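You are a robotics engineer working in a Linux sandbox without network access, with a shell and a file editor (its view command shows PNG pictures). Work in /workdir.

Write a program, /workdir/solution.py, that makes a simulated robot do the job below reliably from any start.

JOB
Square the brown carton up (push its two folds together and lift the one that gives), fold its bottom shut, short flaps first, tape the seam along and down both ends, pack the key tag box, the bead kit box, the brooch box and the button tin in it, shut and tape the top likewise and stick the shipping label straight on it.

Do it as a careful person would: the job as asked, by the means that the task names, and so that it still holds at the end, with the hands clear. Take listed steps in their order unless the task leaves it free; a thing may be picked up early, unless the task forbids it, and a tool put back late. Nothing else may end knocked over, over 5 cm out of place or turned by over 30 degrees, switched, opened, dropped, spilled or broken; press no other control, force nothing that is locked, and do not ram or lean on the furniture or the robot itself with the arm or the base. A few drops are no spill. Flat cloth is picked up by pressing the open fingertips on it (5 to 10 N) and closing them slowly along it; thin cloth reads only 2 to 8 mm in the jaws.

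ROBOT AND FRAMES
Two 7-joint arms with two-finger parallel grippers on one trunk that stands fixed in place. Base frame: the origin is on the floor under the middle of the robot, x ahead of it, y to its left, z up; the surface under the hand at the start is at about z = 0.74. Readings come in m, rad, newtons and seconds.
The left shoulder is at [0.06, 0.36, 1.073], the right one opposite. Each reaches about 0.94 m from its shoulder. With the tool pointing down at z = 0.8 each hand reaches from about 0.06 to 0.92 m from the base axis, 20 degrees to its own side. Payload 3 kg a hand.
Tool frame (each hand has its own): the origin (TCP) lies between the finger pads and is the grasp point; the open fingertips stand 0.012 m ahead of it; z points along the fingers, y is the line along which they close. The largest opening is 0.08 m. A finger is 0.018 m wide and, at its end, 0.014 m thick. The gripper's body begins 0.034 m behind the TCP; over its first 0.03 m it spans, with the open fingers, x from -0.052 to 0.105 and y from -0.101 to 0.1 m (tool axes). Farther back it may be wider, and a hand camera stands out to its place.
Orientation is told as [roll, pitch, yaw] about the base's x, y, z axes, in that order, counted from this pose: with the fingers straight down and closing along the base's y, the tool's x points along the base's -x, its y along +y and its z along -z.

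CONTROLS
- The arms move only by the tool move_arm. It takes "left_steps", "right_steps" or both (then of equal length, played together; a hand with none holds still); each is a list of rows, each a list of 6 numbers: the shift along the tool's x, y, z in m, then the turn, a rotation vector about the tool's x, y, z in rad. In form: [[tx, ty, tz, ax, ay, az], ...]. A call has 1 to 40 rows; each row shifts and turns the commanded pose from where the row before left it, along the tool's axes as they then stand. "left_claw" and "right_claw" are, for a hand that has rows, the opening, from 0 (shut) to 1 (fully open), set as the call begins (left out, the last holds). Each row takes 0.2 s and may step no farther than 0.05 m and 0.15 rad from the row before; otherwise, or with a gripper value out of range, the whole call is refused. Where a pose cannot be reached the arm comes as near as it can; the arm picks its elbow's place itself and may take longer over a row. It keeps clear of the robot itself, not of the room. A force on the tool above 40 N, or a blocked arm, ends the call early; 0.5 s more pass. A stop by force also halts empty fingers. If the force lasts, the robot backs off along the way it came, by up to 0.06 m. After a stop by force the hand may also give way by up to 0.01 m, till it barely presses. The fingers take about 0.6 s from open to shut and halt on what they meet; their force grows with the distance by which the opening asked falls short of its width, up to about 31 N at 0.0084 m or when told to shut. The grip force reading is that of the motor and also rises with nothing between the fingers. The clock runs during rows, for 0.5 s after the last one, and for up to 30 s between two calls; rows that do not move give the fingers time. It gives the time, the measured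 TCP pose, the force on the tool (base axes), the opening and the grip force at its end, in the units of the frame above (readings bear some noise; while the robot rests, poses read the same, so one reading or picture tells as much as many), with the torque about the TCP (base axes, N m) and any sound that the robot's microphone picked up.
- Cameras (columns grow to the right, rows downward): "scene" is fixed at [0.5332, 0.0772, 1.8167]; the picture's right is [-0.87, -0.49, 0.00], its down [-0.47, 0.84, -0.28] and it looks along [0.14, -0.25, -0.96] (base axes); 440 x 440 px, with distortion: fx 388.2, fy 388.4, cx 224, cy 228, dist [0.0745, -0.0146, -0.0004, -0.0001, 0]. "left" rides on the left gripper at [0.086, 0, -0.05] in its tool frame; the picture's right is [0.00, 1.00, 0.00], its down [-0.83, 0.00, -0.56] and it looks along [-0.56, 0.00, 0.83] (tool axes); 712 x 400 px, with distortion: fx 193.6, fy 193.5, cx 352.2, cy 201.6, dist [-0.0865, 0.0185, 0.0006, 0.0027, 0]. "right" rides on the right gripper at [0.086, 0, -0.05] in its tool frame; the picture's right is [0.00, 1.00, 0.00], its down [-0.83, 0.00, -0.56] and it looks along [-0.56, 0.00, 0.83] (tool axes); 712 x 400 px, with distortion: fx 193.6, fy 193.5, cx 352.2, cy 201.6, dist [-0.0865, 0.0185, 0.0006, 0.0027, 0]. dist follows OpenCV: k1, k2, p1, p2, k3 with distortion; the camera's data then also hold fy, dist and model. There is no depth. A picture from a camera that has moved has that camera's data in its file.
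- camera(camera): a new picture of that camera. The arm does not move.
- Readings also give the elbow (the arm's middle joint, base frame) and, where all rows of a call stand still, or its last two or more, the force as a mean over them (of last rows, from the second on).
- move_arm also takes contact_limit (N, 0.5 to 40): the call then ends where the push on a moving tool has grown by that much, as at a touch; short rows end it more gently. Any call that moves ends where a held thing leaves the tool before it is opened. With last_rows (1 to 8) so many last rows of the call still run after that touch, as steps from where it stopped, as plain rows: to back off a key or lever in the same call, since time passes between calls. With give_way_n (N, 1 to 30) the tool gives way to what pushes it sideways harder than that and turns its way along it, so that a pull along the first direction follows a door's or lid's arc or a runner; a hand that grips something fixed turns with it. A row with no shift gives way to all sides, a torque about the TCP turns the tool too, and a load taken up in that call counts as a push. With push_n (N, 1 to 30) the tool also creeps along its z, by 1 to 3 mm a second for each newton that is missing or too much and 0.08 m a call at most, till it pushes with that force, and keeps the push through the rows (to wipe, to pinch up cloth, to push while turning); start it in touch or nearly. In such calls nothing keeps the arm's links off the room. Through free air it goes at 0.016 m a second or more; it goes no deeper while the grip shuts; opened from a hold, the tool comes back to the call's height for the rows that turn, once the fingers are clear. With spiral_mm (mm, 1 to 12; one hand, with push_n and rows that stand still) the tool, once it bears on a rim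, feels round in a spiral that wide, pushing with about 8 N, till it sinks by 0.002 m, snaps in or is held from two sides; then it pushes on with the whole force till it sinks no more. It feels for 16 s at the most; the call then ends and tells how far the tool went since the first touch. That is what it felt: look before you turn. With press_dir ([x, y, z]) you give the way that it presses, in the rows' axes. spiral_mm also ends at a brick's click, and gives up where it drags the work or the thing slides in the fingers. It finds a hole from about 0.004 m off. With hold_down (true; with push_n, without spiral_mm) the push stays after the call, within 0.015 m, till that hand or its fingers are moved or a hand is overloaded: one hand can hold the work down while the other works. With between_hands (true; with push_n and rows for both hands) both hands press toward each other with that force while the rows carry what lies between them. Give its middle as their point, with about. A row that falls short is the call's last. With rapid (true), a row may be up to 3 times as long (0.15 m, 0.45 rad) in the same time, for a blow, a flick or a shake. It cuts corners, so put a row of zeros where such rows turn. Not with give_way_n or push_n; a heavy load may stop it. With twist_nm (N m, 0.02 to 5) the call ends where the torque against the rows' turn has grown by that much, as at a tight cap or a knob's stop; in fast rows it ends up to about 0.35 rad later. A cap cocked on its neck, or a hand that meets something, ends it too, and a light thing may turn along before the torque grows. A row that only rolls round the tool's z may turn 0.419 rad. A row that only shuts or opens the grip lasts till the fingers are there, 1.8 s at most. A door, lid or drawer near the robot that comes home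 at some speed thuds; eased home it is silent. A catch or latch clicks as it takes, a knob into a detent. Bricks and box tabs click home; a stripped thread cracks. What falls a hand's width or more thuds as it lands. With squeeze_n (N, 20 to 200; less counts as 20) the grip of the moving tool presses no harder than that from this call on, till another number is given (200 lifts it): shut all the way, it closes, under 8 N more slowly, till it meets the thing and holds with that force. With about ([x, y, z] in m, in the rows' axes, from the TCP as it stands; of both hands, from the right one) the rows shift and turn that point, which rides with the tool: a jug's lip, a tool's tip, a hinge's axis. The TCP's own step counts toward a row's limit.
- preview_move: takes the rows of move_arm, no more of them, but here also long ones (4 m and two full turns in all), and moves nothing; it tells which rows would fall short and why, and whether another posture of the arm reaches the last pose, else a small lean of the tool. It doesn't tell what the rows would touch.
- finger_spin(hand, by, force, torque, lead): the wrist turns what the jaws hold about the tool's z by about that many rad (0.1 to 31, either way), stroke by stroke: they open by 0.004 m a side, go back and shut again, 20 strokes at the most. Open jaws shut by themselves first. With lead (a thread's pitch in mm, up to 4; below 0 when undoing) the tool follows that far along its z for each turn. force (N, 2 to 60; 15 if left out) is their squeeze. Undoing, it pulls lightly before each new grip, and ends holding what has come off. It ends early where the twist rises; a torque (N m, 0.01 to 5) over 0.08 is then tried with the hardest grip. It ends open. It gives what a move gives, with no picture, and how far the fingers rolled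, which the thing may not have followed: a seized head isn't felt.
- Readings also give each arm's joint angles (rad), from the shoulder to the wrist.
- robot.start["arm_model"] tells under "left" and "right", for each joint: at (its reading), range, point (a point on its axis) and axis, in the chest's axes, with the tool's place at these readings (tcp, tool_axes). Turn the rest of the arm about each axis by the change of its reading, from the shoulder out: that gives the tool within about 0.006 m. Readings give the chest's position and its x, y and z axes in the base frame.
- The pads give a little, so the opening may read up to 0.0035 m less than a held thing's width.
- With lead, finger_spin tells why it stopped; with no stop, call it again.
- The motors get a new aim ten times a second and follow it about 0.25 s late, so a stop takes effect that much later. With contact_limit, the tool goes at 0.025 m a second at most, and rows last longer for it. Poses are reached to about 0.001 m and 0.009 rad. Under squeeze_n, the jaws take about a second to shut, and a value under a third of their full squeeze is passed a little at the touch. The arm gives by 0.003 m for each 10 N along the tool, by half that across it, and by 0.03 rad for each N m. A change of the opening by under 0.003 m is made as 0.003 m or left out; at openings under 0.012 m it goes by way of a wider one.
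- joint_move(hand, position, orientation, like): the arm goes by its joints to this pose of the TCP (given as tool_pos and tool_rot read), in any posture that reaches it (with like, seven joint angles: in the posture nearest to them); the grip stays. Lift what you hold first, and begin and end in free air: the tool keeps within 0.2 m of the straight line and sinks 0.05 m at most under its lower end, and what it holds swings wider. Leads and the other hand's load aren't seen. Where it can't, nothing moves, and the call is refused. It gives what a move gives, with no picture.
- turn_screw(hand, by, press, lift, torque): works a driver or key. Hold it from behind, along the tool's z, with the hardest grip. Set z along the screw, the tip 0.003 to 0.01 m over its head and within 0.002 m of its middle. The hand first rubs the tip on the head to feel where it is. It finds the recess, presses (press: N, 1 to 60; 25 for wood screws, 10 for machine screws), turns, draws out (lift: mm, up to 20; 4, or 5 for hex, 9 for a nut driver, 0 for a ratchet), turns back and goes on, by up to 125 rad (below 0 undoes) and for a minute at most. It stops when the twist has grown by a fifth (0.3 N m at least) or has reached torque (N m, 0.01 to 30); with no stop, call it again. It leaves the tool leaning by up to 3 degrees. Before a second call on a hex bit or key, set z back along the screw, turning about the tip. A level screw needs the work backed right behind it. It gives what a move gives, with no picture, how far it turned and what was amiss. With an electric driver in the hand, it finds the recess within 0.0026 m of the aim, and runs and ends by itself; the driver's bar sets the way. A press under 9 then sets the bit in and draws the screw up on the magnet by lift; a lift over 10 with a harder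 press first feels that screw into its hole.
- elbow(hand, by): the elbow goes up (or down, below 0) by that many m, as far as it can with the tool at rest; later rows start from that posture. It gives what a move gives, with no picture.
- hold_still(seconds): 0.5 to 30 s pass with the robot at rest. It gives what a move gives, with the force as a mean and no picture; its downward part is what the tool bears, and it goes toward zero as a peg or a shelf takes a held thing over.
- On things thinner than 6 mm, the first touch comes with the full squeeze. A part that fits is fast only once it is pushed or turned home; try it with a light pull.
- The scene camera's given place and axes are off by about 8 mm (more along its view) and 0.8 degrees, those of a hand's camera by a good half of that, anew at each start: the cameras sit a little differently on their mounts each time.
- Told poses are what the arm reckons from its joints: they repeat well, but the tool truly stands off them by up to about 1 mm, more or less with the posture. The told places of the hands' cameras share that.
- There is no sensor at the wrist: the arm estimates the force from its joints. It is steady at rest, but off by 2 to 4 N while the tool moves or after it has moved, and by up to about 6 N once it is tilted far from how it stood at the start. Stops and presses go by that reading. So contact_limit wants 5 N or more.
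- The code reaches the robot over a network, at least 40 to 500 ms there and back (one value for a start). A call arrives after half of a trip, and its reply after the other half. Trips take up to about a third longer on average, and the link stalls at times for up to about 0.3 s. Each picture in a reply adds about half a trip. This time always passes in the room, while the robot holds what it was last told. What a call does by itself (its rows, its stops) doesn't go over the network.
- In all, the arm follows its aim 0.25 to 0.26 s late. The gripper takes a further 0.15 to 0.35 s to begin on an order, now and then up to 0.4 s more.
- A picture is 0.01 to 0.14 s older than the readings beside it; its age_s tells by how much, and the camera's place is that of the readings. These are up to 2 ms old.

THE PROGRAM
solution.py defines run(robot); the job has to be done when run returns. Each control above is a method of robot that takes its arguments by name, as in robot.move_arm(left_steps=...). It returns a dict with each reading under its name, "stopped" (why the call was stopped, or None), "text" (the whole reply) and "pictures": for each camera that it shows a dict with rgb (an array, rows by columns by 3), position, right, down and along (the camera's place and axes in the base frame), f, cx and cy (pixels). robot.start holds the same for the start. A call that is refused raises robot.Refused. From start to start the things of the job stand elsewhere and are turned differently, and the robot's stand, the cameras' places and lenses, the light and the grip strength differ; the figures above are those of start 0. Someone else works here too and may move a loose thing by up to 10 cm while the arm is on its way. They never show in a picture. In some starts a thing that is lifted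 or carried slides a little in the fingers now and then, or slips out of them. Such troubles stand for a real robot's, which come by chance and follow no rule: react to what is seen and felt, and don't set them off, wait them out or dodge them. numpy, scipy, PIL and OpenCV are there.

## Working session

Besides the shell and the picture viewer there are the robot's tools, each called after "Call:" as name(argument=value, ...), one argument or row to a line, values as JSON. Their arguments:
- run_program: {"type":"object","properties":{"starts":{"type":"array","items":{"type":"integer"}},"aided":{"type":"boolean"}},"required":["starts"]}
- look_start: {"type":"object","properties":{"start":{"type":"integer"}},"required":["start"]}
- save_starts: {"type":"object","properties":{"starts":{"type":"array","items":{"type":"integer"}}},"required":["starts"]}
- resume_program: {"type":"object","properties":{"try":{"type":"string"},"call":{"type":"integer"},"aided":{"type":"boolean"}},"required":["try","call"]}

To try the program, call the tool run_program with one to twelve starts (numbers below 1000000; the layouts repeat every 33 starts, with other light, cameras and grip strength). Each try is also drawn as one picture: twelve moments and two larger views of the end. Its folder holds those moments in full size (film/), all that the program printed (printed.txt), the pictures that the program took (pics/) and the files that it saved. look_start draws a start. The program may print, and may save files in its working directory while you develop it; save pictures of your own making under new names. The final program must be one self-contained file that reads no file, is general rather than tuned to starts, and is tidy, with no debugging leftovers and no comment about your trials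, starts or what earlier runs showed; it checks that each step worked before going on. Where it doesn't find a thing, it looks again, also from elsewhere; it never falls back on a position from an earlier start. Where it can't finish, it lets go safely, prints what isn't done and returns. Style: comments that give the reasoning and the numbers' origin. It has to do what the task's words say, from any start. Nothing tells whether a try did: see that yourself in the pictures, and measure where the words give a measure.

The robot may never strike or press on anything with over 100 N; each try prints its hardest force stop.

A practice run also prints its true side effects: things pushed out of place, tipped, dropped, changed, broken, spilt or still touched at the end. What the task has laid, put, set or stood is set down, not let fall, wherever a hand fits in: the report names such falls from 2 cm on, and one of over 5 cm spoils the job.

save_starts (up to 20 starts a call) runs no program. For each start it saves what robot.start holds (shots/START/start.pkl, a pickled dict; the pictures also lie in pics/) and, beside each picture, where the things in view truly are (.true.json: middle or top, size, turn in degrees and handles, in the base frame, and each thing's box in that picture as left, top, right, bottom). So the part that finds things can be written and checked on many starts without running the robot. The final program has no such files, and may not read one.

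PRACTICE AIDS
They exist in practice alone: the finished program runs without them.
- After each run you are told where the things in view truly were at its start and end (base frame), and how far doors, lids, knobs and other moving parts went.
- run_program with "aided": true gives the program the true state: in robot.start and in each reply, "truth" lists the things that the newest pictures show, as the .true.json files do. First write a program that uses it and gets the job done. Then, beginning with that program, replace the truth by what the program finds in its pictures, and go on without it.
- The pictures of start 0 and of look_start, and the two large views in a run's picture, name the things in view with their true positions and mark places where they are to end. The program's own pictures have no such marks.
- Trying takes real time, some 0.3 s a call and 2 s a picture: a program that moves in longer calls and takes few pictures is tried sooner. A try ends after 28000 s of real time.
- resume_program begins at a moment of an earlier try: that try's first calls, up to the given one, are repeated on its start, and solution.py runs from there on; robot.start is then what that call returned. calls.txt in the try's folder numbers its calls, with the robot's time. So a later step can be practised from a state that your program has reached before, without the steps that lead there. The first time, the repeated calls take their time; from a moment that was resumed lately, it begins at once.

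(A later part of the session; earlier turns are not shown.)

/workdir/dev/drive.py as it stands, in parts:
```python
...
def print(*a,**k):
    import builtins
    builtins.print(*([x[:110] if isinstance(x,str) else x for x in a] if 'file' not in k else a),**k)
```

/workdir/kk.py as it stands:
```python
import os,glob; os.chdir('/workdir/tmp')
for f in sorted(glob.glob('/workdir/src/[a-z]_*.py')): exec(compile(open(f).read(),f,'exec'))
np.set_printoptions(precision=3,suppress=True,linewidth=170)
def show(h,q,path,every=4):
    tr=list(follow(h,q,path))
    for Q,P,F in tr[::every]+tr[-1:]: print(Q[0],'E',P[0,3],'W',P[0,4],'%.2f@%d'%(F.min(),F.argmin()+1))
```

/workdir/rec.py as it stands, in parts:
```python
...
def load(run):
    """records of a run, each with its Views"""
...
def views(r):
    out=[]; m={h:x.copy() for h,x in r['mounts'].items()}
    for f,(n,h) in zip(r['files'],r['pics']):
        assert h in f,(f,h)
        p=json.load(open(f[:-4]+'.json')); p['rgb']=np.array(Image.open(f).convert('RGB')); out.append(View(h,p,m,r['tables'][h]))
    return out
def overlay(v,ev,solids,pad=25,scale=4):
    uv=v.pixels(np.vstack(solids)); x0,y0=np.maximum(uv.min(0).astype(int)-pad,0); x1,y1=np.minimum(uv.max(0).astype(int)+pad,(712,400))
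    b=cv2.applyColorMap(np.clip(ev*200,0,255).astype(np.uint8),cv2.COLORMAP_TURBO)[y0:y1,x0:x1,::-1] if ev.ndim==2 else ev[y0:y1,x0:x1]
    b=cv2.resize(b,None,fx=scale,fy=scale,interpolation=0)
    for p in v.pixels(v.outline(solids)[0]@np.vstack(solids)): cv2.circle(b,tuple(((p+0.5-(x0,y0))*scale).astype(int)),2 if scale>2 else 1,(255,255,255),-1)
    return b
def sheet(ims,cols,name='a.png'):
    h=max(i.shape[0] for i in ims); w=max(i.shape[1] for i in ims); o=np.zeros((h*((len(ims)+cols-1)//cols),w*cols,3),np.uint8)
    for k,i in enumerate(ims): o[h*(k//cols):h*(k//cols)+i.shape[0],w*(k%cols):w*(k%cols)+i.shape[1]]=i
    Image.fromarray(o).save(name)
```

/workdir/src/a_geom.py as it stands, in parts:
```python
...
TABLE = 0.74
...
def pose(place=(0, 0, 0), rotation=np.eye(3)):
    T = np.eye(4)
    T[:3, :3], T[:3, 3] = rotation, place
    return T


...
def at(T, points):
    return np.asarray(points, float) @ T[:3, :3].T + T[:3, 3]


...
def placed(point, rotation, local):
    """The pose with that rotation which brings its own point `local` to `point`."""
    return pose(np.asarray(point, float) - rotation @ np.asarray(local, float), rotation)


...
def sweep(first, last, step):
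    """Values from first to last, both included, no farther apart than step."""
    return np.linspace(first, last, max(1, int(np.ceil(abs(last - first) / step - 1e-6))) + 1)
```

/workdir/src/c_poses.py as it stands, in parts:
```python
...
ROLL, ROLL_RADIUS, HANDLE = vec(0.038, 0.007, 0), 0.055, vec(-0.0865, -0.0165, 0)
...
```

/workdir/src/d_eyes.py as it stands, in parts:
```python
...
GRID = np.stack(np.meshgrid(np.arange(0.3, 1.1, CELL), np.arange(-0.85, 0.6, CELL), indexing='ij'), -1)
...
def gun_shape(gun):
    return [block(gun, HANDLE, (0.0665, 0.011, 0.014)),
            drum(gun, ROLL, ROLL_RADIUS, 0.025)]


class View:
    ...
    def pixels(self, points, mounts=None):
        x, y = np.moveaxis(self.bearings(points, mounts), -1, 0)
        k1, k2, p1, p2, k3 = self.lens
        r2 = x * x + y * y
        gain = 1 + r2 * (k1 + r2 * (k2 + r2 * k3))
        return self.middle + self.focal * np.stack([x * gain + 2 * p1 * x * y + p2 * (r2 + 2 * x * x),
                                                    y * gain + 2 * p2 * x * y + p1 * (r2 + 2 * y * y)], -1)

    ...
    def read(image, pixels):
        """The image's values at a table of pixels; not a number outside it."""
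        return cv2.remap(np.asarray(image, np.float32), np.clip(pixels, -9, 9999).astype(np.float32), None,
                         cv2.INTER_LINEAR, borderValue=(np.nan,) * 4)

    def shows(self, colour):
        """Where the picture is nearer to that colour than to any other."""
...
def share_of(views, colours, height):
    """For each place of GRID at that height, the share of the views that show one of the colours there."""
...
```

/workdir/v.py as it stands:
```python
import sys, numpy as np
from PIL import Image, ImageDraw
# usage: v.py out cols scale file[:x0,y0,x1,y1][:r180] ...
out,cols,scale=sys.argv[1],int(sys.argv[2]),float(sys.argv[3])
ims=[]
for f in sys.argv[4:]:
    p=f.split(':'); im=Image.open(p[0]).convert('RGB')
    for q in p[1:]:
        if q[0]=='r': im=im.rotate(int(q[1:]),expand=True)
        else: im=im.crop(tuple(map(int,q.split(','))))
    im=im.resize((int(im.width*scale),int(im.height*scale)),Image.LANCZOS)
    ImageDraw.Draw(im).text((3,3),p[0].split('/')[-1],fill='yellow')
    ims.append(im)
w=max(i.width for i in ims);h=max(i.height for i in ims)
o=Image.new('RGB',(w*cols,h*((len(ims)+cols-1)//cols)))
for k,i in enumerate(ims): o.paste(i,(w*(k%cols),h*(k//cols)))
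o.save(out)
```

```bash
cd /workdir && cat src/a_geom.py src/b_arm.py
```

```text
from contextlib import suppress
from itertools import count, product

import cv2
import numpy as np
from scipy import ndimage, optimize
from scipy.spatial.transform import Rotation

# ---------------------------------------------------------------- geometry
# Poses are 4 x 4 matrices, lengths are in metres and angles in degrees unless said otherwise.

UP = np.array([0., 0., 1.])
TABLE = 0.74


class Trouble(Exception):
    """A step did not work and cannot be made good."""


class Slipped(Trouble):
    """What a hand held has left it."""


class Hindered(Trouble):
    """A hand has stopped short of its aim without touching anything, as it does before the other arm."""


def vec(*values):
    return np.array(values, float)


def unit(v):
    return np.asarray(v, float) / np.linalg.norm(v)


def sind(angle):
    return np.sin(np.radians(angle))


def cosd(angle):
    return np.cos(np.radians(angle))


def heading(v):
    return np.degrees(np.arctan2(v[1], v[0]))


def wrap(angle, period=360):
    return (angle + period / 2) % period - period / 2


def turn(axis, angle):
    return Rotation.from_rotvec(unit(axis) * np.radians(angle)).as_matrix()


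def pose(place=(0, 0, 0), rotation=np.eye(3)):
    T = np.eye(4)
    T[:3, :3], T[:3, 3] = rotation, place
    return T


def level(x, y, z, yaw):
    return pose((x, y, z), turn(UP, yaw))


def inv(T):
    return pose(-T[:3, :3].T @ T[:3, 3], T[:3, :3].T)


def at(T, points):
    return np.asarray(points, float) @ T[:3, :3].T + T[:3, 3]


def shifted(T, offset):
    return pose(T[:3, 3] + offset, T[:3, :3])


def raised(T, height):
    return shifted(T, UP * height)


def backed(T, distance):
    """The tool pose T drawn back along its fingers."""
    return T @ pose((0, 0, -distance))


def axes(z, x):
    """The rotation with that z axis whose x axis lies as near to x as it can."""
    z = unit(z)
    x = unit(np.asarray(x, float) - np.dot(x, z) * z)
    return np.column_stack([x, np.cross(z, x), z])


def placed(point, rotation, local):
    """The pose with that rotation which brings its own point `local` to `point`."""
    return pose(np.asarray(point, float) - rotation @ np.asarray(local, float), rotation)


def about(point, axis, angle):
    return placed(point, turn(axis, angle), point)


def angle_between(A, B):
    return np.degrees(np.arccos(np.clip((np.trace(A[:3, :3].T @ B[:3, :3]) - 1) / 2, -1, 1)))


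def distance(A, B):
    return np.linalg.norm(A[:3, 3] - B[:3, 3])


def blend(A, B, share):
    spin = Rotation.from_matrix(A[:3, :3].T @ B[:3, :3]).as_rotvec()
    return pose(A[:3, 3] + share * (B[:3, 3] - A[:3, 3]),
                A[:3, :3] @ Rotation.from_rotvec(spin * share).as_matrix())


def pieces(A, B, step, spin):
    return max(1, int(np.ceil(max(distance(A, B) / step, angle_between(A, B) / spin) - 1e-3)))


def densify(path, step=0.02, spin=4):
    dense = [path[0]]
    for A, B in zip(path, path[1:]):
        n = pieces(A, B, step, spin)
        dense += [blend(A, B, (i + 1) / n) for i in range(n)]
    return dense


def sweep(first, last, step):
    """Values from first to last, both included, no farther apart than step."""
    return np.linspace(first, last, max(1, int(np.ceil(abs(last - first) / step - 1e-6))) + 1)


# ---------------------------------------------------------------- the arms
# The rows of move_arm are followed by the least joint motion, so where the joints end up depends on
# the posture that a path is begun in. Paths are therefore rehearsed on this model of the arm (link
# lengths and ranges as in robot.start["arm_model"], the ranges less 0.035 rad that the arm keeps off).

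HANDS = ('left', 'right')
DOWN = np.diag([-1., 1., -1.])          # the tool's axes at orientation [0, 0, 0]
JOINT_LOW = vec(-2.862, -1.728, -2.862, 0.105, -2.862, -0.576, -3.648)
JOINT_HIGH = vec(2.862, 1.728, 2.862, 3.037, 2.862, 3.124, 2.077)
SHOULDER = {'left': vec(0.06, 0.36, 1.073), 'right': vec(0.06, -0.36, 1.073)}
MIRROR = {'left': vec(-1, 1, -1, 1, -1, 1, -1), 'right': np.ones(7)}
LINKS = np.array([(0, 0, 0), (0, 0, 0), (0, 0, 0.316), (0.0825, 0, 0), (-0.0825, 0, 0.384), (0, 0, 0),
                  (-0.088, 0, 0.107)])
FLANGE = 0.1                            # from the last joint to the TCP
SAFE_HEIGHT = 1.1                       # a hand is clear of all that stands on the table from here up


def spins(k, angles):
    """Rotations about the coordinate axis k by an array of angles in rad."""
    i, j = (k + 1) % 3, (k + 2) % 3
    R = np.zeros(np.shape(angles) + (3, 3))
    R[..., k, k] = 1
    R[..., i, i] = R[..., j, j] = np.cos(angles)
    R[..., j, i] = np.sin(angles)
    R[..., i, j] = -np.sin(angles)
    return R


def chain(hand, Q):
    """For postures Q (n x 7): the tool's axes and place, and each joint's place and axis."""
    R, p = np.eye(3)[None], np.tile(SHOULDER[hand], (len(Q), 1))
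    places, directions = [], []
    for i in range(7):
        k = 1 if i % 2 else 2
        p = p + R @ LINKS[i]
        R = R @ spins(k, Q[:, i] * MIRROR[hand][i])
        places.append(p)
        directions.append(R[:, :, k] * MIRROR[hand][i])
    return R, p + R[:, :, 2] * FLANGE, np.stack(places, 1), np.stack(directions, 1)


def postures(hand, T, samples=48):
    """Postures that reach T: the last joint is sampled and the other six follow in closed form."""
    q7 = np.tile(np.linspace(JOINT_LOW[6], JOINT_HIGH[6], samples), 2)
    branch = np.repeat([1., -1.], samples)
    R6 = T[:3, :3] @ spins(2, -q7 * MIRROR[hand][6])
    reach = SHOULDER[hand] - T[:3, 3] + R6 @ (LINKS[6] + UP * FLANGE)
    upper, fore = LINKS[2] + LINKS[3], LINKS[4]
    a, b = np.linalg.norm(upper), np.linalg.norm(fore)
    with np.errstate(invalid='ignore'):
        q4 = (np.pi - np.arccos((a * a + b * b - (reach * reach).sum(1)) / (2 * a * b))
              + np.arctan2(upper[0], upper[2]) + np.arctan2(-fore[0], fore[2]))
        v4 = spins(1, -q4) @ -upper - fore
        v6 = np.einsum('nji,nj->ni', R6, reach)
        q6 = np.arctan2(-v6[:, 0], v6[:, 2]) + branch * np.arccos(v4[:, 2] / np.hypot(v6[:, 0], v6[:, 2]))
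    q6 = wrap(q6 - 1.3, 2 * np.pi) + 1.3
    u = np.einsum('nij,nj->ni', spins(1, q6), v6)
    q5 = wrap(np.arctan2(v4[:, 1], v4[:, 0]) - np.arctan2(u[:, 1], u[:, 0]), 2 * np.pi)
    S = R6 @ spins(1, -q6) @ spins(2, -q5) @ spins(1, -q4)
    Q = np.vstack([np.c_[np.arctan2(s * S[:, 1, 2], s * S[:, 0, 2]), s * np.arccos(np.clip(S[:, 2, 2], -1, 1)),
                         np.arctan2(s * S[:, 2, 1], -s * S[:, 2, 0]), q4, q5, q6, q7 * MIRROR[hand][6]]
                   for s in (1, -1)]) * MIRROR[hand]
    return Q[np.isfinite(Q).all(1)]


def freedom(hand, Q, avoid=()):
    """What is left of each range, in rad, and of the room round elbow and forearm (0.2 m count as 1 rad): the
    room to the trunk, to the table and to the boxes in `avoid`, each given by its frame and half sizes."""
    left = np.minimum(Q - JOINT_LOW, JOINT_HIGH - Q)
    left[:, 3] = np.minimum(left[:, 3], Q[:, 3] - 0.6)      # the arm is straight at 0.47 rad
    _, _, places, directions = chain(hand, Q)
    elbow, wrist = places[:, 3], places[:, 4]
    # The forearm is 0.05 m thick round these points; toward the wrist it is cranked to the inner side.
    forearm = np.array([wrist + MIRROR[hand][0] * (aside * directions[:, 5] - back * directions[:, 4])
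                        for back, aside in ((0, -0.02), (0, 0.08), (0.1, 0.07), (0.2, 0.04))])
    room = [np.hypot(*elbow[:, :2].T) - 0.2, elbow[:, 2] - 0.88, np.hypot(*wrist[:, :2].T) - 0.25,
            forearm[..., 2].min(0) - TABLE - 0.05]
    room += [np.linalg.norm(np.maximum(np.abs(at(inv(frame), forearm)) - half, 0), axis=2).min(0) - 0.05
             for frame, half in avoid]
    return np.c_[left, 5 * np.transpose(room)]


def follow(hand, Q, path, avoid=()):
    """Yields postures, joint places and freedoms along the path as the arm would go it from each of Q."""
    Q = np.array(Q, float).reshape(-1, 7)
    for T in densify(path):
        before = Q
        for _ in range(2):
            R, p, places, directions = chain(hand, Q)
            D = T[:3, :3] @ R.transpose(0, 2, 1)
            error = np.c_[T[:3, 3] - p, 0.15 * (D[:, 2, 1] - D[:, 1, 2]), 0.15 * (D[:, 0, 2] - D[:, 2, 0]),
                          0.15 * (D[:, 1, 0] - D[:, 0, 1])]
            J = np.concatenate([np.cross(directions, p[:, None] - places), 0.3 * directions], 2)
            Q = Q + (J @ np.linalg.solve(J.transpose(0, 2, 1) @ J + 2.5e-5 * np.eye(6), error[..., None]))[..., 0]
        # Near a singular posture the joints race or the tool falls behind; both count as lost freedom.
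        yield Q, places, np.c_[freedom(hand, Q, avoid), 2 * (0.5 - np.abs(Q - before).max(1)),
                               1 - 250 * np.linalg.norm(error, axis=1)]


def rehearse(hand, Q, path, avoid=()):
    """The least freedom along the path for each starting posture; below 0 the path is not followed."""
    return np.min([free.min(1) for _, _, free in follow(hand, Q, path, avoid)], 0)


def best_posture(hand, path, avoid=()):
    """The posture to begin the path in, with its least freedom."""
    Q = postures(hand, path[0])
    Q = Q[freedom(hand, Q).min(1) > -0.1]
    if not len(Q):
        return None, -9.
    least = rehearse(hand, Q, path, avoid)
    # The arm won't keep to the rehearsal exactly, so the postures nearby must not do much worse.
    least = np.minimum(least, np.where(np.abs(Q[:, None] - Q).max(2) < 0.3, least + 0.4, 9).min(1))
    return Q[least.argmax()], least.max()


class Arms:
    """Moves the hands along paths of absolute poses and keeps the newest readings."""

    def __init__(self, robot):
        self.robot, self.now, self.fixtures, self.sounds = robot, robot.start, [], ''
        self.aim = {hand: self.measured(hand) for hand in HANDS}

    def measured(self, hand):
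        tilt = Rotation.from_euler('xyz', self.now[hand + '_tool_rot']).as_matrix()
        return pose(self.now[hand + '_tool_pos'], tilt @ DOWN)

    def force(self, hand):
        return np.array(self.now[hand + '_contact_force'])

    def width(self, hand):
        return self.now[hand + '_width']

    def holds(self, hand):
        return self.now[hand + '_gripper_force'] > 10 and self.width(hand) > 0.015

    def joints(self, hand):
        return np.array(self.now[hand + '_joint angles'])

    def move(self, paths, step=0.04, spin=7, opening=None, dwell=0, **options):
        """Takes each hand of `paths` through its poses, in step with the other, in rows of at most `step`
        and `spin`. Returns whether a touch that was asked for ended the move."""
        paths = {hand: [path] if isinstance(path, np.ndarray) else path for hand, path in paths.items()}
        dense = {hand: [self.aim[hand]] for hand in paths}
        for goals in zip(*paths.values()):
            n = max(pieces(dense[hand][-1], goal, step, spin) for hand, goal in zip(paths, goals))
            for hand, goal in zip(paths, goals):
                begin = dense[hand][-1]
                dense[hand] += [blend(begin, goal, (i + 1) / n) for i in range(n)]
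        dense = {hand: path + [path[-1]] * dwell for hand, path in dense.items()}
        claws = {hand + '_claw': float(np.clip(gap / 0.08, 0, 1)) for hand, gap in (opening or {}).items()}
        for first in range(0, len(next(iter(dense.values()))) - 1, 40):
            part = {hand: path[first:first + 41] for hand, path in dense.items()}
            steps = {hand + '_steps': [self.row(A, B) for A, B in zip(path, path[1:])] for hand, path in part.items()}
            self.now = self.robot.move_arm(**steps, **claws, **options)
            claws = {}
            if self.arrive({hand: path[-1] for hand, path in part.items()}, 'contact_limit' in options):
                return True
        return False

    def arrive(self, goals, touch=False):
        """Takes note of how a move ended. Gives whether it was by a touch, and raises what else has stopped it."""
        stopped = self.now['stopped']
        # The arm gives 0.3 mm a newton; what lies beyond twice that was not reached.
        short = [hand for hand, T in goals.items() if angle_between(self.measured(hand), T) > 4
                 or distance(self.measured(hand), T) > 0.006 + np.linalg.norm(self.force(hand)) / 1500]
        self.aim.update({hand: self.measured(hand) if short else T for hand, T in goals.items()})
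        self.sounds += ''.join(line for line in self.now['text'].splitlines() if line.startswith('heard'))
        if stopped:     # a stop also takes the push off a hand that holds still
            self.aim = {hand: self.measured(hand) for hand in HANDS}
        if stopped and 'left the tool' in stopped:
            raise Slipped('what was held has left the hand')
        if stopped and not touch:
            raise Trouble(stopped)
        if short and not stopped:
            raise Hindered('the %s hand fell short' % short[0])
        return bool(stopped)

    @staticmethod
    def row(A, B):
        D = inv(A) @ B
        return [float(v) for v in (*D[:3, 3], *Rotation.from_matrix(D[:3, :3]).as_rotvec())]

    def grip(self, opening, **options):
        self.move({hand: self.aim[hand] for hand in opening}, opening=opening, **options)

    def swing(self, hand, T, posture):
        """Goes to T in the given posture, by the joints."""
        orientation = Rotation.from_matrix(T[:3, :3] @ DOWN).as_euler('xyz')
        try:
            self.now = self.robot.joint_move(hand=hand, position=T[:3, 3].tolist(), orientation=orientation.tolist(),
                                             like=posture.tolist())
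        except self.robot.Refused:
            raise Hindered('the %s arm finds no way' % hand)
        self.arrive({hand: T})

    @staticmethod
    def overhead(hand, T):
        """The pose from which T is come down on: at a safe height, and no farther out than is easily reached."""
        wrist = at(T, (0, 0, -0.2)) + UP * max(0., SAFE_HEIGHT - T[2, 3])
        out = (wrist - SHOULDER[hand]) * (1, 1, 0)
        excess = max(0., np.linalg.norm(out) - np.sqrt(max(0.68 ** 2 - (wrist[2] - SHOULDER[hand][2]) ** 2, 0.1)))
        return shifted(T, wrist - at(T, (0, 0, -0.2)) - excess * unit(out))

    def ease(self, hand, path, avoid=()):
        """The freedom that a path leaves the arm at best."""
        return best_posture(hand, [self.overhead(hand, path[0])] + path, [*self.fixtures, *avoid])[1]

    def easiest(self, hand, paths, avoid=(), enough=9):
        """The number of the first path that leaves the arm enough freedom, or of the one that leaves it most."""
        return int(np.argmax([min(self.ease(hand, path, avoid), enough) for path in paths]))

    def ease_now(self, hand, path, avoid=()):
        """The freedom that a path leaves the arm if it is gone from the present posture."""
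        return rehearse(hand, self.joints(hand), [self.aim[hand]] + path, [*self.fixtures, *avoid])[0]

    def prepare(self, hand, path, avoid=()):
        """Brings a hand over the beginning of a path, in a posture that can go all of it."""
        way = [self.overhead(hand, self.aim[hand]), self.overhead(hand, path[0])]
        posture, direct = None, self.ease_now(hand, way + path, avoid)
        if direct < 0.45:
            posture, best = best_posture(hand, way[1:] + path, [*self.fixtures, *avoid])
        if posture is None or direct > best - min(0.15, abs(best) / 4):
            self.move({hand: way})
        else:
            self.move({hand: way[0]})
            self.swing(hand, way[1], posture)

    def prepare_all(self, paths, middle, avoid=()):
        """Prepares the hands in turn, first the one nearest to the middle, unless the other arm is in its way."""
        order = sorted(paths, key=lambda hand: np.linalg.norm(self.aim[hand][:2, 3] - middle))
        try:
            for hand in order:
                self.prepare(hand, paths[hand], avoid)
        except Hindered:
            for hand in order[::-1]:
                self.prepare(hand, paths[hand], avoid)
```

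```bash
cd /workdir && cat src/c_poses.py; python3 v.py tmp/a.png 2 1 runs/114_start18/pics/435_right.png runs/114_start18/pics/457_right.png runs/114_start18/pics/461_right.png runs/114_start18/pics/464_right.png
```

```text
# ---------------------------------------------------------------- the things, and how the hands meet them
# The flat carton's frame lies on the table under its middle: x runs from the fold that gives when it
# is lifted to the other fold, y toward the top flaps. The box's frame lies in its middle: x runs
# along the seam toward the right hand, z toward the flaps that are up. Sizes are the things' own.

LEN, WID, HGT, FLAP, CARD = 0.22, 0.15, 0.101, 0.075, 0.0035
END, SIDE, TOP = LEN / 2 + CARD, WID / 2 + CARD, HGT / 2 + CARD     # outer faces, from the box's middle
ON_FLAPS, ON_BOTTOM = TABLE + FLAP + HGT / 2, TABLE + 0.052         # heights of the standing box's middle
FLAPS = {'right': (1, 0), 'left': (-1, 0), 'far': (0, 1), 'near': (0, -1)}      # outward, in the box's frame
WORK_YAW, TAPE_YAW, LABEL_YAW = -87, -53, -38       # headings of the seam at which the arms have most freedom
# Each of the goods has its colour and its half sizes; the fingers close along its y.
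GOODS = {'bead kit box': ('purple', vec(0.0425, 0.024, 0.017)), 'brooch box': ('pink', vec(0.025, 0.03, 0.016)),
         'key tag box': ('green', vec(0.045, 0.0225, 0.014)), 'button tin': ('yellow', vec(0.0255, 0.0255, 0.014))}
LABEL, LABEL_HEIGHT = vec(0.057, 0.038), TABLE + 0.075      # its half sizes, and where it lies on the feeder
LABEL_GOAL, SLANTS = pose((0, -0.033, TOP)), (0, -12, 12, -25)      # on one long flap, as the leaflet shows it
SPIN_RANGE, DRAG_RANGE = (-124, -30), (-105, -45)      # headings that the line between the hands may have
TIP = vec(-0.009, 0, 0.012)             # the fingertips' edge on the side away from the camera
FINGERTIP = vec(0, 0, 0.012)
OUTWARD = {'left': -1, 'right': 1}      # each hand's side, along the carton's x


def together(stages):
    """Turns a list of poses for both hands into a path for each hand."""
    return {hand: [stage[hand] for stage in stages] for hand in stages[0]}


def rolled(frame, angle):
    return frame @ pose(rotation=turn((1, 0, 0), angle))


def leaning(lean, camera):
    """The fingers down and by `lean` toward the level direction `camera`, on which side the camera is."""
    return axes(vec(*camera, 0) * sind(lean) - UP * cosd(lean), vec(*camera, 0) * cosd(lean) + UP * sind(lean))


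def drag_pose(hand, frame, reach, height):
    """Shut fingertips `height` over the flat carton, `reach` to their side of the frame."""
    end = OUTWARD[hand]
    return frame @ placed((end * reach, 0, 2 * CARD + height), leaning(0, (end, 0)), FINGERTIP)


def fold_poses(flat, angle, press, rise=0., down=0.):
    """The hands on the two folds when the tube is open by `angle` and its lower wall rises by `rise`
    toward the left. They press `press` into the folds, and the right hand `down` along its wall."""
    span = LEN + 0.002
    foot = vec(span / 2 - WID / 2 * cosd(min(angle, 90)), 0, CARD)      # keeps the tube's middle in place
    wall = vec(cosd(angle - rise), 0, sind(angle - rise))
    left_fold = foot + span * vec(-cosd(rise), 0, sind(rise))
    right_fold = foot + (WID - down) * wall
    # The left hand leans back before the rising wall, but keeps its camera higher than the goods. In the
    # end the wall lies against the hand's body, 0.043 m beside and 0.057 m behind the fingertips.
    back = np.clip(angle - 50, 0, 20)
    height = 0.018 * sind(back) + np.interp(angle, (45, 70), (0, 0.012))
    slope = cosd(angle) / sind(angle) if angle > 45 else 1.
    body = (height + 0.043 * sind(back) + 0.057 * cosd(back)) * slope - 0.043 * cosd(back) + 0.057 * sind(back)
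    left = left_fold + vec(press - CARD * sind(angle) + min(height * slope, body), 0, height - CARD)
    # The right hand leans over the tube and hooks its fingers round the fold, to push it down as well.
    over = np.interp(angle, (35, 75), (0, 44))
    lap = np.interp(angle, (40, 70), (CARD, 0.009))
    right = right_fold + vec(CARD * sind(angle) - press, 0, 0.6 * CARD * sind(over))
    return {'left': flat @ placed(left, leaning(-back, (-1, 0)), TIP),
            'right': flat @ placed(right, leaning(over, (1, 0)), TIP - (0, 0, lap))}


def clamp_pose(hand, box, along, press, near):
    """A hand with its open fingertips end-on against its end wall, `along` from the middle toward the box's z,
    where its camera is. Set across the wall's width, the four fingertips also hold the tube square. They
    slip if they lean much, so the wrist is only 10 degrees higher and `near` degrees nearer to the robot."""
    end, camera = OUTWARD[hand], box[:3, 2]
    lean = camera @ (10 * UP + near * np.cross(box[:3, 0], UP))
    # At 0.04 m from the middle, the hand's body clears the table while the box lies on its side.
    point = at(box, (end * (END - press + 0.009 * abs(sind(lean))), 0.04, along))
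    return placed(point, axes(-end * cosd(lean) * box[:3, 0] - sind(lean) * camera, camera), FINGERTIP)


def roll_paths(hand, box, goal, along):
    """A hand's ways of clamping the box, taking it up, round its seam by a quarter turn and down to `goal`."""
    high = TABLE + np.hypot(SIDE, HGT / 2 + FLAP) + 0.025
    first, last = raised(box, high - box[2, 3]), raised(goal, high - goal[2, 3])
    way = [box] + [blend(first, last, share) for share in sweep(0, 1, 1 / 9)] + [goal]
    return [[clamp_pose(hand, box, along, -0.025, near)] + [clamp_pose(hand, T, along, 0.006, near) for T in way]
            + [clamp_pose(hand, goal, along, -0.02, near)] for near in (-8, 0, 8)]


def on_flap(flap, angle, radius):
    """The point of the box that lies `radius` from a flap's crease when that is folded in by `angle`."""
    outward = vec(*FLAPS[flap], 0)
    crease = outward * (END - CARD / 2, SIDE - CARD / 2, 0) + UP * HGT / 2
    return crease + radius * (UP * cosd(angle) - outward * sind(angle))


def flap_pose(box, flap, angle, radius=FLAP + 0.0005, beside=0.):
    """The right hand's fingertips on the outside of a flap that is folded by `angle`: `radius` from its crease
    and then `beside` outward. They press down by 0.003 m, which is 8 N and keeps the light box in place."""
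    outward = vec(*FLAPS[flap], 0)
    face = outward * cosd(angle) + UP * sind(angle)
    point = on_flap(flap, angle, radius) + face * CARD / 2 + outward * beside - UP * 0.003
    if outward[0]:
        # Leaning so, the hand with its camera fits between the upright long flaps down to 0.02 m under the rim.
        return box @ placed(point + (0, 0.013, -CARD), leaning(24, (0, 1)), TIP)
    # A lean lifts the camera over the far flap, which is folded first.
    return box @ placed(point, leaning(15 if flap == 'near' else 0, (0, 1)), FINGERTIP)


def brace_pose(box, height):
    """The right hand's open fingertips `height` over the edge of the upright right flap, leaning out of the way."""
    return box @ placed(on_flap('right', 0, FLAP + height), leaning(-22, (1, 0)), FINGERTIP)


def opening_pose(box, angle):
    """The left hand's fingertips as they draw the near flap outward to `angle` (below 0): first by its edge,
    pressing on it, and farther round with their own edge on its inner face."""
    radius = np.interp(angle, (-115, -85, -50, 0), (0.068, 0.07, FLAP - 0.002, FLAP + 0.0005))
    lift = 0.009 * max(0., -cosd(angle) / sind(-angle)) if angle < -90 else 0.
    return box @ placed(on_flap('near', angle, radius) + (-0.062, 0, lift - 0.003), leaning(0, (0, -1)), FINGERTIP)


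def raising_pose(box, angle, radius=0.064):
    """The left hand's fingertips outside the near flap, leaning so that they can get under it."""
    return box @ placed(on_flap('near', angle, radius), turn(UP, -40) @ leaning(-30, (0, -1)), FINGERTIP)


def spin_pose(hand, frame, reach):
    """A hand with its open fingers against the wall that lies `reach` to its side of the frame. Only their
    flat sides grip, so the right hand stands upright; the left one leans out, to leave the wrists room."""
    end = OUTWARD[hand]
    lean, roll, depth = (2, 8, 0.022) if hand == 'right' else (-25, 20, 0.03)
    return frame @ placed((end * reach, 0, TOP - depth), turn((1, 0, 0), roll) @ leaning(lean, (end, 0)), TIP)


def hold_pose(box, height):
    """The left hand with one finger on each long flap, leaning away from where the gun comes."""
    return box @ placed((-0.09, 0, TOP + height), leaning(45, (1, 0)), TIP)


# The gun's frame lies in its middle: x from the handle to the roller, z up while it lies on the table.
# It is taken next to the roll, where the roller has the least leverage on the grip.
GUN_GRIP = pose((-0.04, -0.0165, 0), leaning(28, (1, 0)))
ROLLER, ROLLER_RADIUS, GUN_MIDDLE = vec(0.141, -0.05, 0), 0.012, 0.029
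ROLL, ROLL_RADIUS, HANDLE = vec(0.038, 0.007, 0), 0.055, vec(-0.0865, -0.0165, 0)


def gun_pose(box, x, z, lean):
    """The gun with its roller's rim x beyond the box's end and z over its top, and its handle `lean` ahead."""
    rotation = axes((0, -1, 0), (sind(lean), 0, -cosd(lean)))
    return box @ placed((END + ROLLER_RADIUS + x, 0, TOP + ROLLER_RADIUS + z), rotation, ROLLER)


def gun_grips():
    """Grips on the handle from its four sides and on the roll's faces, as far as they keep the hand off the gun."""
    grips = [rolled(pose((x, -0.0165, 0)), side) @ pose(rotation=leaning(lean, (1, 0)))
             for x in (-0.045, -0.07) for side in (0, 90, 180, 270) for lean in (-20, 0, 28, 50)]
    grips += [pose(ROLL - 0.036 * vec(cosd(way), sind(way), 0), axes((cosd(way), sind(way), 0), (-sind(way), cosd(way), 0)))
              for way in range(0, 360, 20)]
    return [grip for plain in grips for grip in (plain, plain @ level(0, 0, 0, 180))
            if clearance(gun_points(np.eye(4)), hand_boxes([grip])) > -0.005]


def laying_poses(home, spare):
    """The gun flat at home, or tipped up from there round the roll's rim and round the roller, for a hand that holds
    it from another side: tipped by less than 65 degrees, it sinks flat. One that lies upside down is first stood on
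    its edge at the spare place, or at least brought there."""
    tipped = [frame @ about(ROLLER, (0, 1, 0), pitch) @ about((0, -0.06 * np.sign(roll), -GUN_MIDDLE), (1, 0, 0), roll)
              for frame, roll in ((home, -40), (home, -52), (home, 40), (home, 52), (spare, -85)) for pitch in (0, 15, 30)]
    return [home, rolled(spare, 180)] + [raised(gun, TABLE - gun_points(gun)[:, 2].min()) for gun in tipped]


def tape_way(box):
    """The gun's way: down beside the end wall, up it, round the corner without touching it, along the seam
    to beyond its middle, and up till the tape parts. The leans keep the roll off the box and the table."""
    return [gun_pose(box, *stage) for stage in (
        (0.04, 0.07, -56), (0.012, -0.064, -56), (0.006, -0.012, -56), (0, 0.01, -35), (-0.024, 0.008, -10),
        (-0.14, 0, -10), (-0.095, 0.11, -20))]


def packing_pose(box, y, height):
    """Where one of the goods lies across the box, with its middle at that y and that height over the table."""
    return box @ level(0, y, TABLE + height - box[2, 3], 90)


def pinch_pose(frame, x, z, pitch, slant):
    """Shut fingertips, one over the other, at x and z of a label's frame (x runs toward the end that isn't held).
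    Their pads slope down by `pitch`. Turning them in their own plane, by `slant`, doesn't bend the label."""
    ahead = vec(cosd(pitch), 0, -sind(pitch)) * cosd(slant) + (0, sind(slant), 0)
    return frame @ placed((x, 0, z), axes(ahead, (0, 1, 0)), FINGERTIP)


def peel_path(label, slant):
    """The lower finger goes under the end that the feeder holds out; from the fourth pose on the label is drawn up.
    The pitch lets the hand's body clear the table."""
    return [pinch_pose(label, x, z, 42, slant) for x, z in (
        (-0.09, 0.13), (-0.09, 0.05), (-0.06, 0.013), (-0.038, 0.01), (-0.035, 0.02), (-0.02, 0.06), (-0.02, 0.14))]


def lay_path(goal, slant):
    """The label hangs at 50 degrees. Its free end is set down first, and the rest follows on an arc round it.
    The last two poses take the fingers away."""
    arc = [(LABEL[0] - 0.096 * cosd(angle), 0.096 * sind(angle), 42) for angle in (50, 42, 34, 26)]
    path = [pinch_pose(goal, *stage, slant)
            for stage in arc + [(-0.034, 0.028, 48), (-0.036, 0.019, 55), (-0.07, 0.02, 55), (-0.15, 0.1, 55)]]
    return [raised(path[0], 0.06), raised(path[0], 0.01)] + path


def rub_pose(frame, x, z):
    """The right hand's open fingertips across a label that lies at that frame, leaning away from the left hand."""
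    return frame @ placed((x, 0, z), leaning(-20, (1, 0)), (0.009, 0, 0.012))


def grasp_pose(name, spin, offset, depth, lean=0., tilt=0.):
    """The left hand on one of the goods, in its frame: `offset` from its middle toward the camera, with the
    fingertips `depth` under its top."""
    rotation = turn((1, 0, 0), tilt) @ leaning(lean, (-1, 0))
    return level(0, 0, 0, spin) @ pose((-offset, 0, GOODS[name][1][2] + FINGERTIP[2] - depth), rotation)


def view_pose(target, azimuth, distance=0.42, lean=20):
    """A hand whose camera looks at the target from that far, toward `azimuth`. The target is 12 degrees over
    the picture's middle, where the fingers don't hide it."""
    ahead = vec(cosd(azimuth), sind(azimuth), 0)
    eye = target - distance * (ahead * sind(lean + 22) - UP * cosd(lean + 22))
    return placed(eye, leaning(-lean, -ahead[:2]), (0.086, 0, -0.05))


def hand_points(opening):
    """Points on the outside of fingers, body, camera and wrist, in the tool's frame."""
    fingers = [(x, side * (opening / 2 + y), z) for x in (-0.01, 0.01) for side in (-1, 1)
               for y, z in ((0, 0.012), (0.014, 0.012), (0.02, -0.01), (0.026, -0.03))]
    body = [(x, y, z) for x, z in ((-0.032, -0.034), (0.032, -0.034), (-0.032, -0.1), (0.032, -0.1))
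            for y in sweep(-0.1, 0.1, 0.025)]
    camera = [(x, y, z) for x, z in ((-0.052, -0.045), (0.065, -0.056), (0.101, -0.056), (0.11, -0.075))
              for y in (-0.025, 0, 0.025)]
    wrist = [(0.05 * cosd(a), 0.05 * sind(a), z) for a in range(0, 360, 45) for z in (-0.13, -0.19, -0.25)]
    return np.array(fingers + body + camera + wrist)


def hand_boxes(tools):
    """Body, camera and wrist of a hand at these poses, with the 0.01 m that the robot keeps its arms apart."""
    return [(T @ pose((x, 0, z)), half) for T in tools for x, z, half in (
        (0, -0.067, (0.045, 0.11, 0.045)), (0.05, -0.075, (0.07, 0.035, 0.035)), (0, -0.18, (0.06, 0.06, 0.09)))]


def clearance(points, things):
    """How far the points keep from things that are given as boxes, by their frames and half sizes."""
    return min(np.min((np.abs(at(inv(frame), points)) - half).max(-1)) for frame, half in things)


def work_points():
    """Points of hands, carton and tape roll where they come near the table, for work at the origin."""
    flat, upright, low = (level(0, 0, z, WORK_YAW) for z in (TABLE, ON_FLAPS, ON_BOTTOM))
    lying = rolled(raised(flat, SIDE), 90)
    tools = [T for angle in (0, 45, 90) for T in fold_poses(flat, angle, -0.012).values()]
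    for hand in HANDS:
        tools += [clamp_pose(hand, box, along, press, 0) for press in (-0.025, 0.006) for box, along in
                  ((lying, 0.035), (lying, -0.02), (rolled(upright, 180), -0.02), (low, 0.035))]
        tools += [spin_pose(hand, level(0, 0, ON_BOTTOM, yaw), END + 0.025) for yaw in sweep(*SPIN_RANGE, 15)]
    return np.vstack([at(T, hand_points(0.04)) for T in tools] + [flat_points(flat)]
                     + [drum(flat, 0, np.hypot(END, SIDE) + 0.01, 0.001)]
                     + [drum(gun, ROLL, ROLL_RADIUS, 0.03) for gun in tape_way(level(0, 0, ON_BOTTOM, TAPE_YAW))[:2]])


def gun_points(gun):
    return np.vstack(gun_shape(gun) + [drum(gun, ROLLER, ROLLER_RADIUS, 0.027)])


def flat_points(flat):
    return at(flat, [(x, y, 0.005) for x in sweep(-0.187, 0.187, 0.04) for y in sweep(-0.126, 0.126, 0.04)])
```

View /workdir/tmp/a.png

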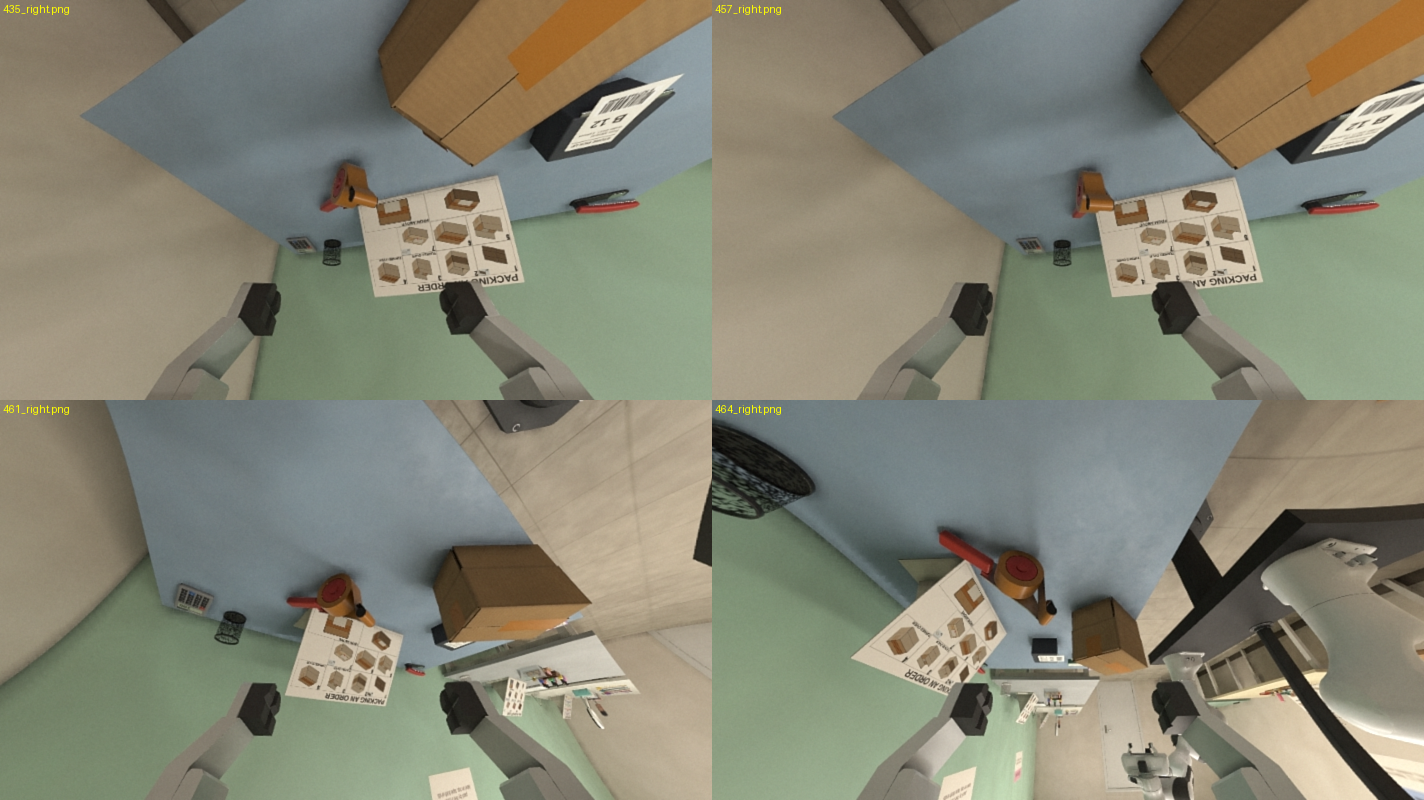

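```bash
cd /workdir/tmp && cat > f7.py <<'E'
exec(open('/workdir/rec.py').read())
R=[r for r in load('114_start18') if r['name']=='find_fallen_gun']
r=R[1]; V=views(r); table=r['args'][0]
def frame(numbers):
    return placed(numbers[:3], Rotation.from_euler('ZYX', numbers[3:], degrees=True).as_matrix(), HANDLE)
heights = TABLE + sweep(0.02, 0.25, 0.01)
red = np.dstack([share_of(V, ['red'], height) * table for height in heights])
cells = np.argwhere(red > max(red.max() - 0.4, 0.3))
middles = np.c_[GRID[tuple(cells[:, :2].T)], heights[cells[:, 2]]][::len(cells) // 1500 + 1]
print(len(cells),red.max(),middles.min(0),middles.max(0))
reds, bars = [ndimage.gaussian_filter(1. * view.shows('red'), 2) for view in V], []
for yaw in range(0, 180, 10):
    for pitch in range(-60, 61, 15):
        bar = middles[:, None] + np.outer(sweep(-0.06, 0.06, 0.012), frame((0, 0, 0, yaw, pitch, 0))[:3, 0])
        redness = np.nansum([view.read(image, view.pixels(bar)) for view, image in zip(V, reds)], (0, 2))
        bars.append((redness.max(), *middles[redness.argmax()], yaw, pitch))
for b in sorted(bars)[::-1][:14]: print(np.round(b,3))
G=pose((0.843,-0.395,0.787),Rotation.from_euler('ZYX',(154,-21,-90),degrees=True).as_matrix()); print(at(G,HANDLE), at(G,ROLL))
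ims=[]
for v,f in zip(V,r['files']):
    im=np.array(Image.open(f).convert('RGB')); m=im.copy(); m[v.shows('orange')]=(255,255,0); m[v.shows('red')]=(255,0,255)
    ims.append(overlay(v,m,gun_shape(G),40,3))
sheet(ims,3)
E
python3 f7.py
```

```text
1257 1.0 [ 0.735 -0.495  0.76 ] [0.915 0.155 0.98 ]
[21.579  0.775 -0.405  0.81  50.    60.   ]
[21.468  0.785 -0.405  0.8   60.    60.   ]
[21.393  0.775 -0.405  0.81  40.    60.   ]
[21.052  0.785 -0.405  0.8   70.    60.   ]
[20.534  0.775 -0.405  0.81  30.    60.   ]
[20.533  0.78  -0.405  0.81  60.    45.   ]
[20.3    0.785 -0.4    0.8   70.    45.   ]
[20.177  0.785 -0.405  0.8   80.    60.   ]
[19.841  0.775 -0.43   0.84  90.    45.   ]
[19.804  0.775 -0.43   0.84  80.    45.   ]
[19.636  0.78  -0.405  0.81  50.    45.   ]
[ 19.347   0.77   -0.43    0.84  100.     45.   ]
[19.306  0.78  -0.42   0.82  90.    60.   ]
[19.034  0.78  -0.4    0.8   20.    60.   ]
[ 0.921 -0.433  0.771] [ 0.809 -0.378  0.794]
```

```bash
cd /workdir/tmp && cat f2.py | head -40; cat f6.py; python3 ../v.py a.png 2 4 ../runs/114_start18/pics/464_right.png:200,110,380,240 ../runs/114_start18/pics/442_right.png:250,110,430,240 ../runs/114_start18/pics/435_right.png:270,130,450,260 ../runs/114_start18/pics/439_right.png:250,130,430,260; ls -la a.png
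```

```text
exec(open('/workdir/kk.py').read())
import pickle,time,sys
def job_of(run,step=5):
    S=pickle.load(open('/workdir/runs/%s/state_%02d.pkl'%(run,step),'rb'))
    job=Job.__new__(Job); job.__dict__.update(S['job']); job.arms=Arms.__new__(Arms); job.arms.fixtures=job.fixtures(); return job
def rests(x,y,yaw):
    out={}
    for name,(r,p) in dict(flat=(0,0),over=(180,0),e2=(-90,-20.4),e1=(90,6.7)).items():
        T=pose((x,y,0.8),Rotation.from_euler('ZYX',(yaw,p,r),degrees=True).as_matrix())
        out[name]=raised(T,TABLE+(0.004 if r%180==0 else 0)-gun_points(T)[:,2].min())
    return out
if __name__=='__main__':
  for run in ('111_start13','111_start18'):
    job=job_of(run); job.box=level(*job.site,ON_FLAPS,TAPE_YAW); print(run,job.front,job.gun[:3,3],[at(F,(-.15,0,-.2)) for F,h in job.leaflet])
    for x,y in ((0.79,-0.44),(0.65,-0.4)):
      for yaw in range(-180,180,45):
        line=''
        for name,gun in rests(x,y,yaw).items():
            t=time.time()
            try:
                P=job.way_home(gun); g=inv(gun)@P[1]; laid=P[-2]@inv(g); line+=' %s f%.3f x%.3f'%(name,laid[2,3]-job.gun[2,3],g[0,3])
            except Trouble: line+=' %s NONE         '%name
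            line+=' (%.0fs)'%(time.time()-t)
        print(x,y,'%4d'%yaw,line,flush=True)
exec(open('/workdir/tmp/f2.py').read().split("if __name__")[0])
import json
job=job_of('111_start13')
for s in range(33):
    T={}
    for c in ('scene','left','right'):
        T.update({t['name']:t for t in json.load(open('/workdir/shots/%d/pics/000_%s.true.json'%(s,c)))['things']})
    if 'red tape gun' not in T: continue
    g=T['red tape gun']; job.gun=level(*g['centre'],g['yaw']); job.front=0.42+(g['centre'][0]-0.637); job.box=level(job.front+0.13,-0.11,ON_FLAPS,TAPE_YAW); job.leaflet=[]; job.arms.fixtures=[]
    line=''
    sp=rests(job.front+0.2,-0.48,-90)
    for name,gun in (('over',rests(*g['centre'][:2],g['yaw'])['over']),('sover',sp['over']),('se2',sp['e2']),('sflat',sp['flat'])):
        if name in('flat',): continue
        t=time.time(); P=job.way_home(gun,level(job.front+0.2,-0.48,TABLE+GUN_MIDDLE,-90))
        if P: gr=inv(gun)@P[1]; laid=P[-2]@inv(gr); line+=' %s f%.3f t%3.0f h%.2f'%(name,laid[2,3]-job.gun[2,3],np.degrees(np.arccos(np.clip(laid[2,2],-1,1))),(P[3]@inv(gr))[2,3])
        else: line+=' %s NONE             '%name
        line+=' (%.0fs)'%(time.time()-t)
    print(s,g['centre'][:2],g['yaw'],line,flush=True)
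-rw-r--r-- 1 agent agent 930832 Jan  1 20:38 a.png
```

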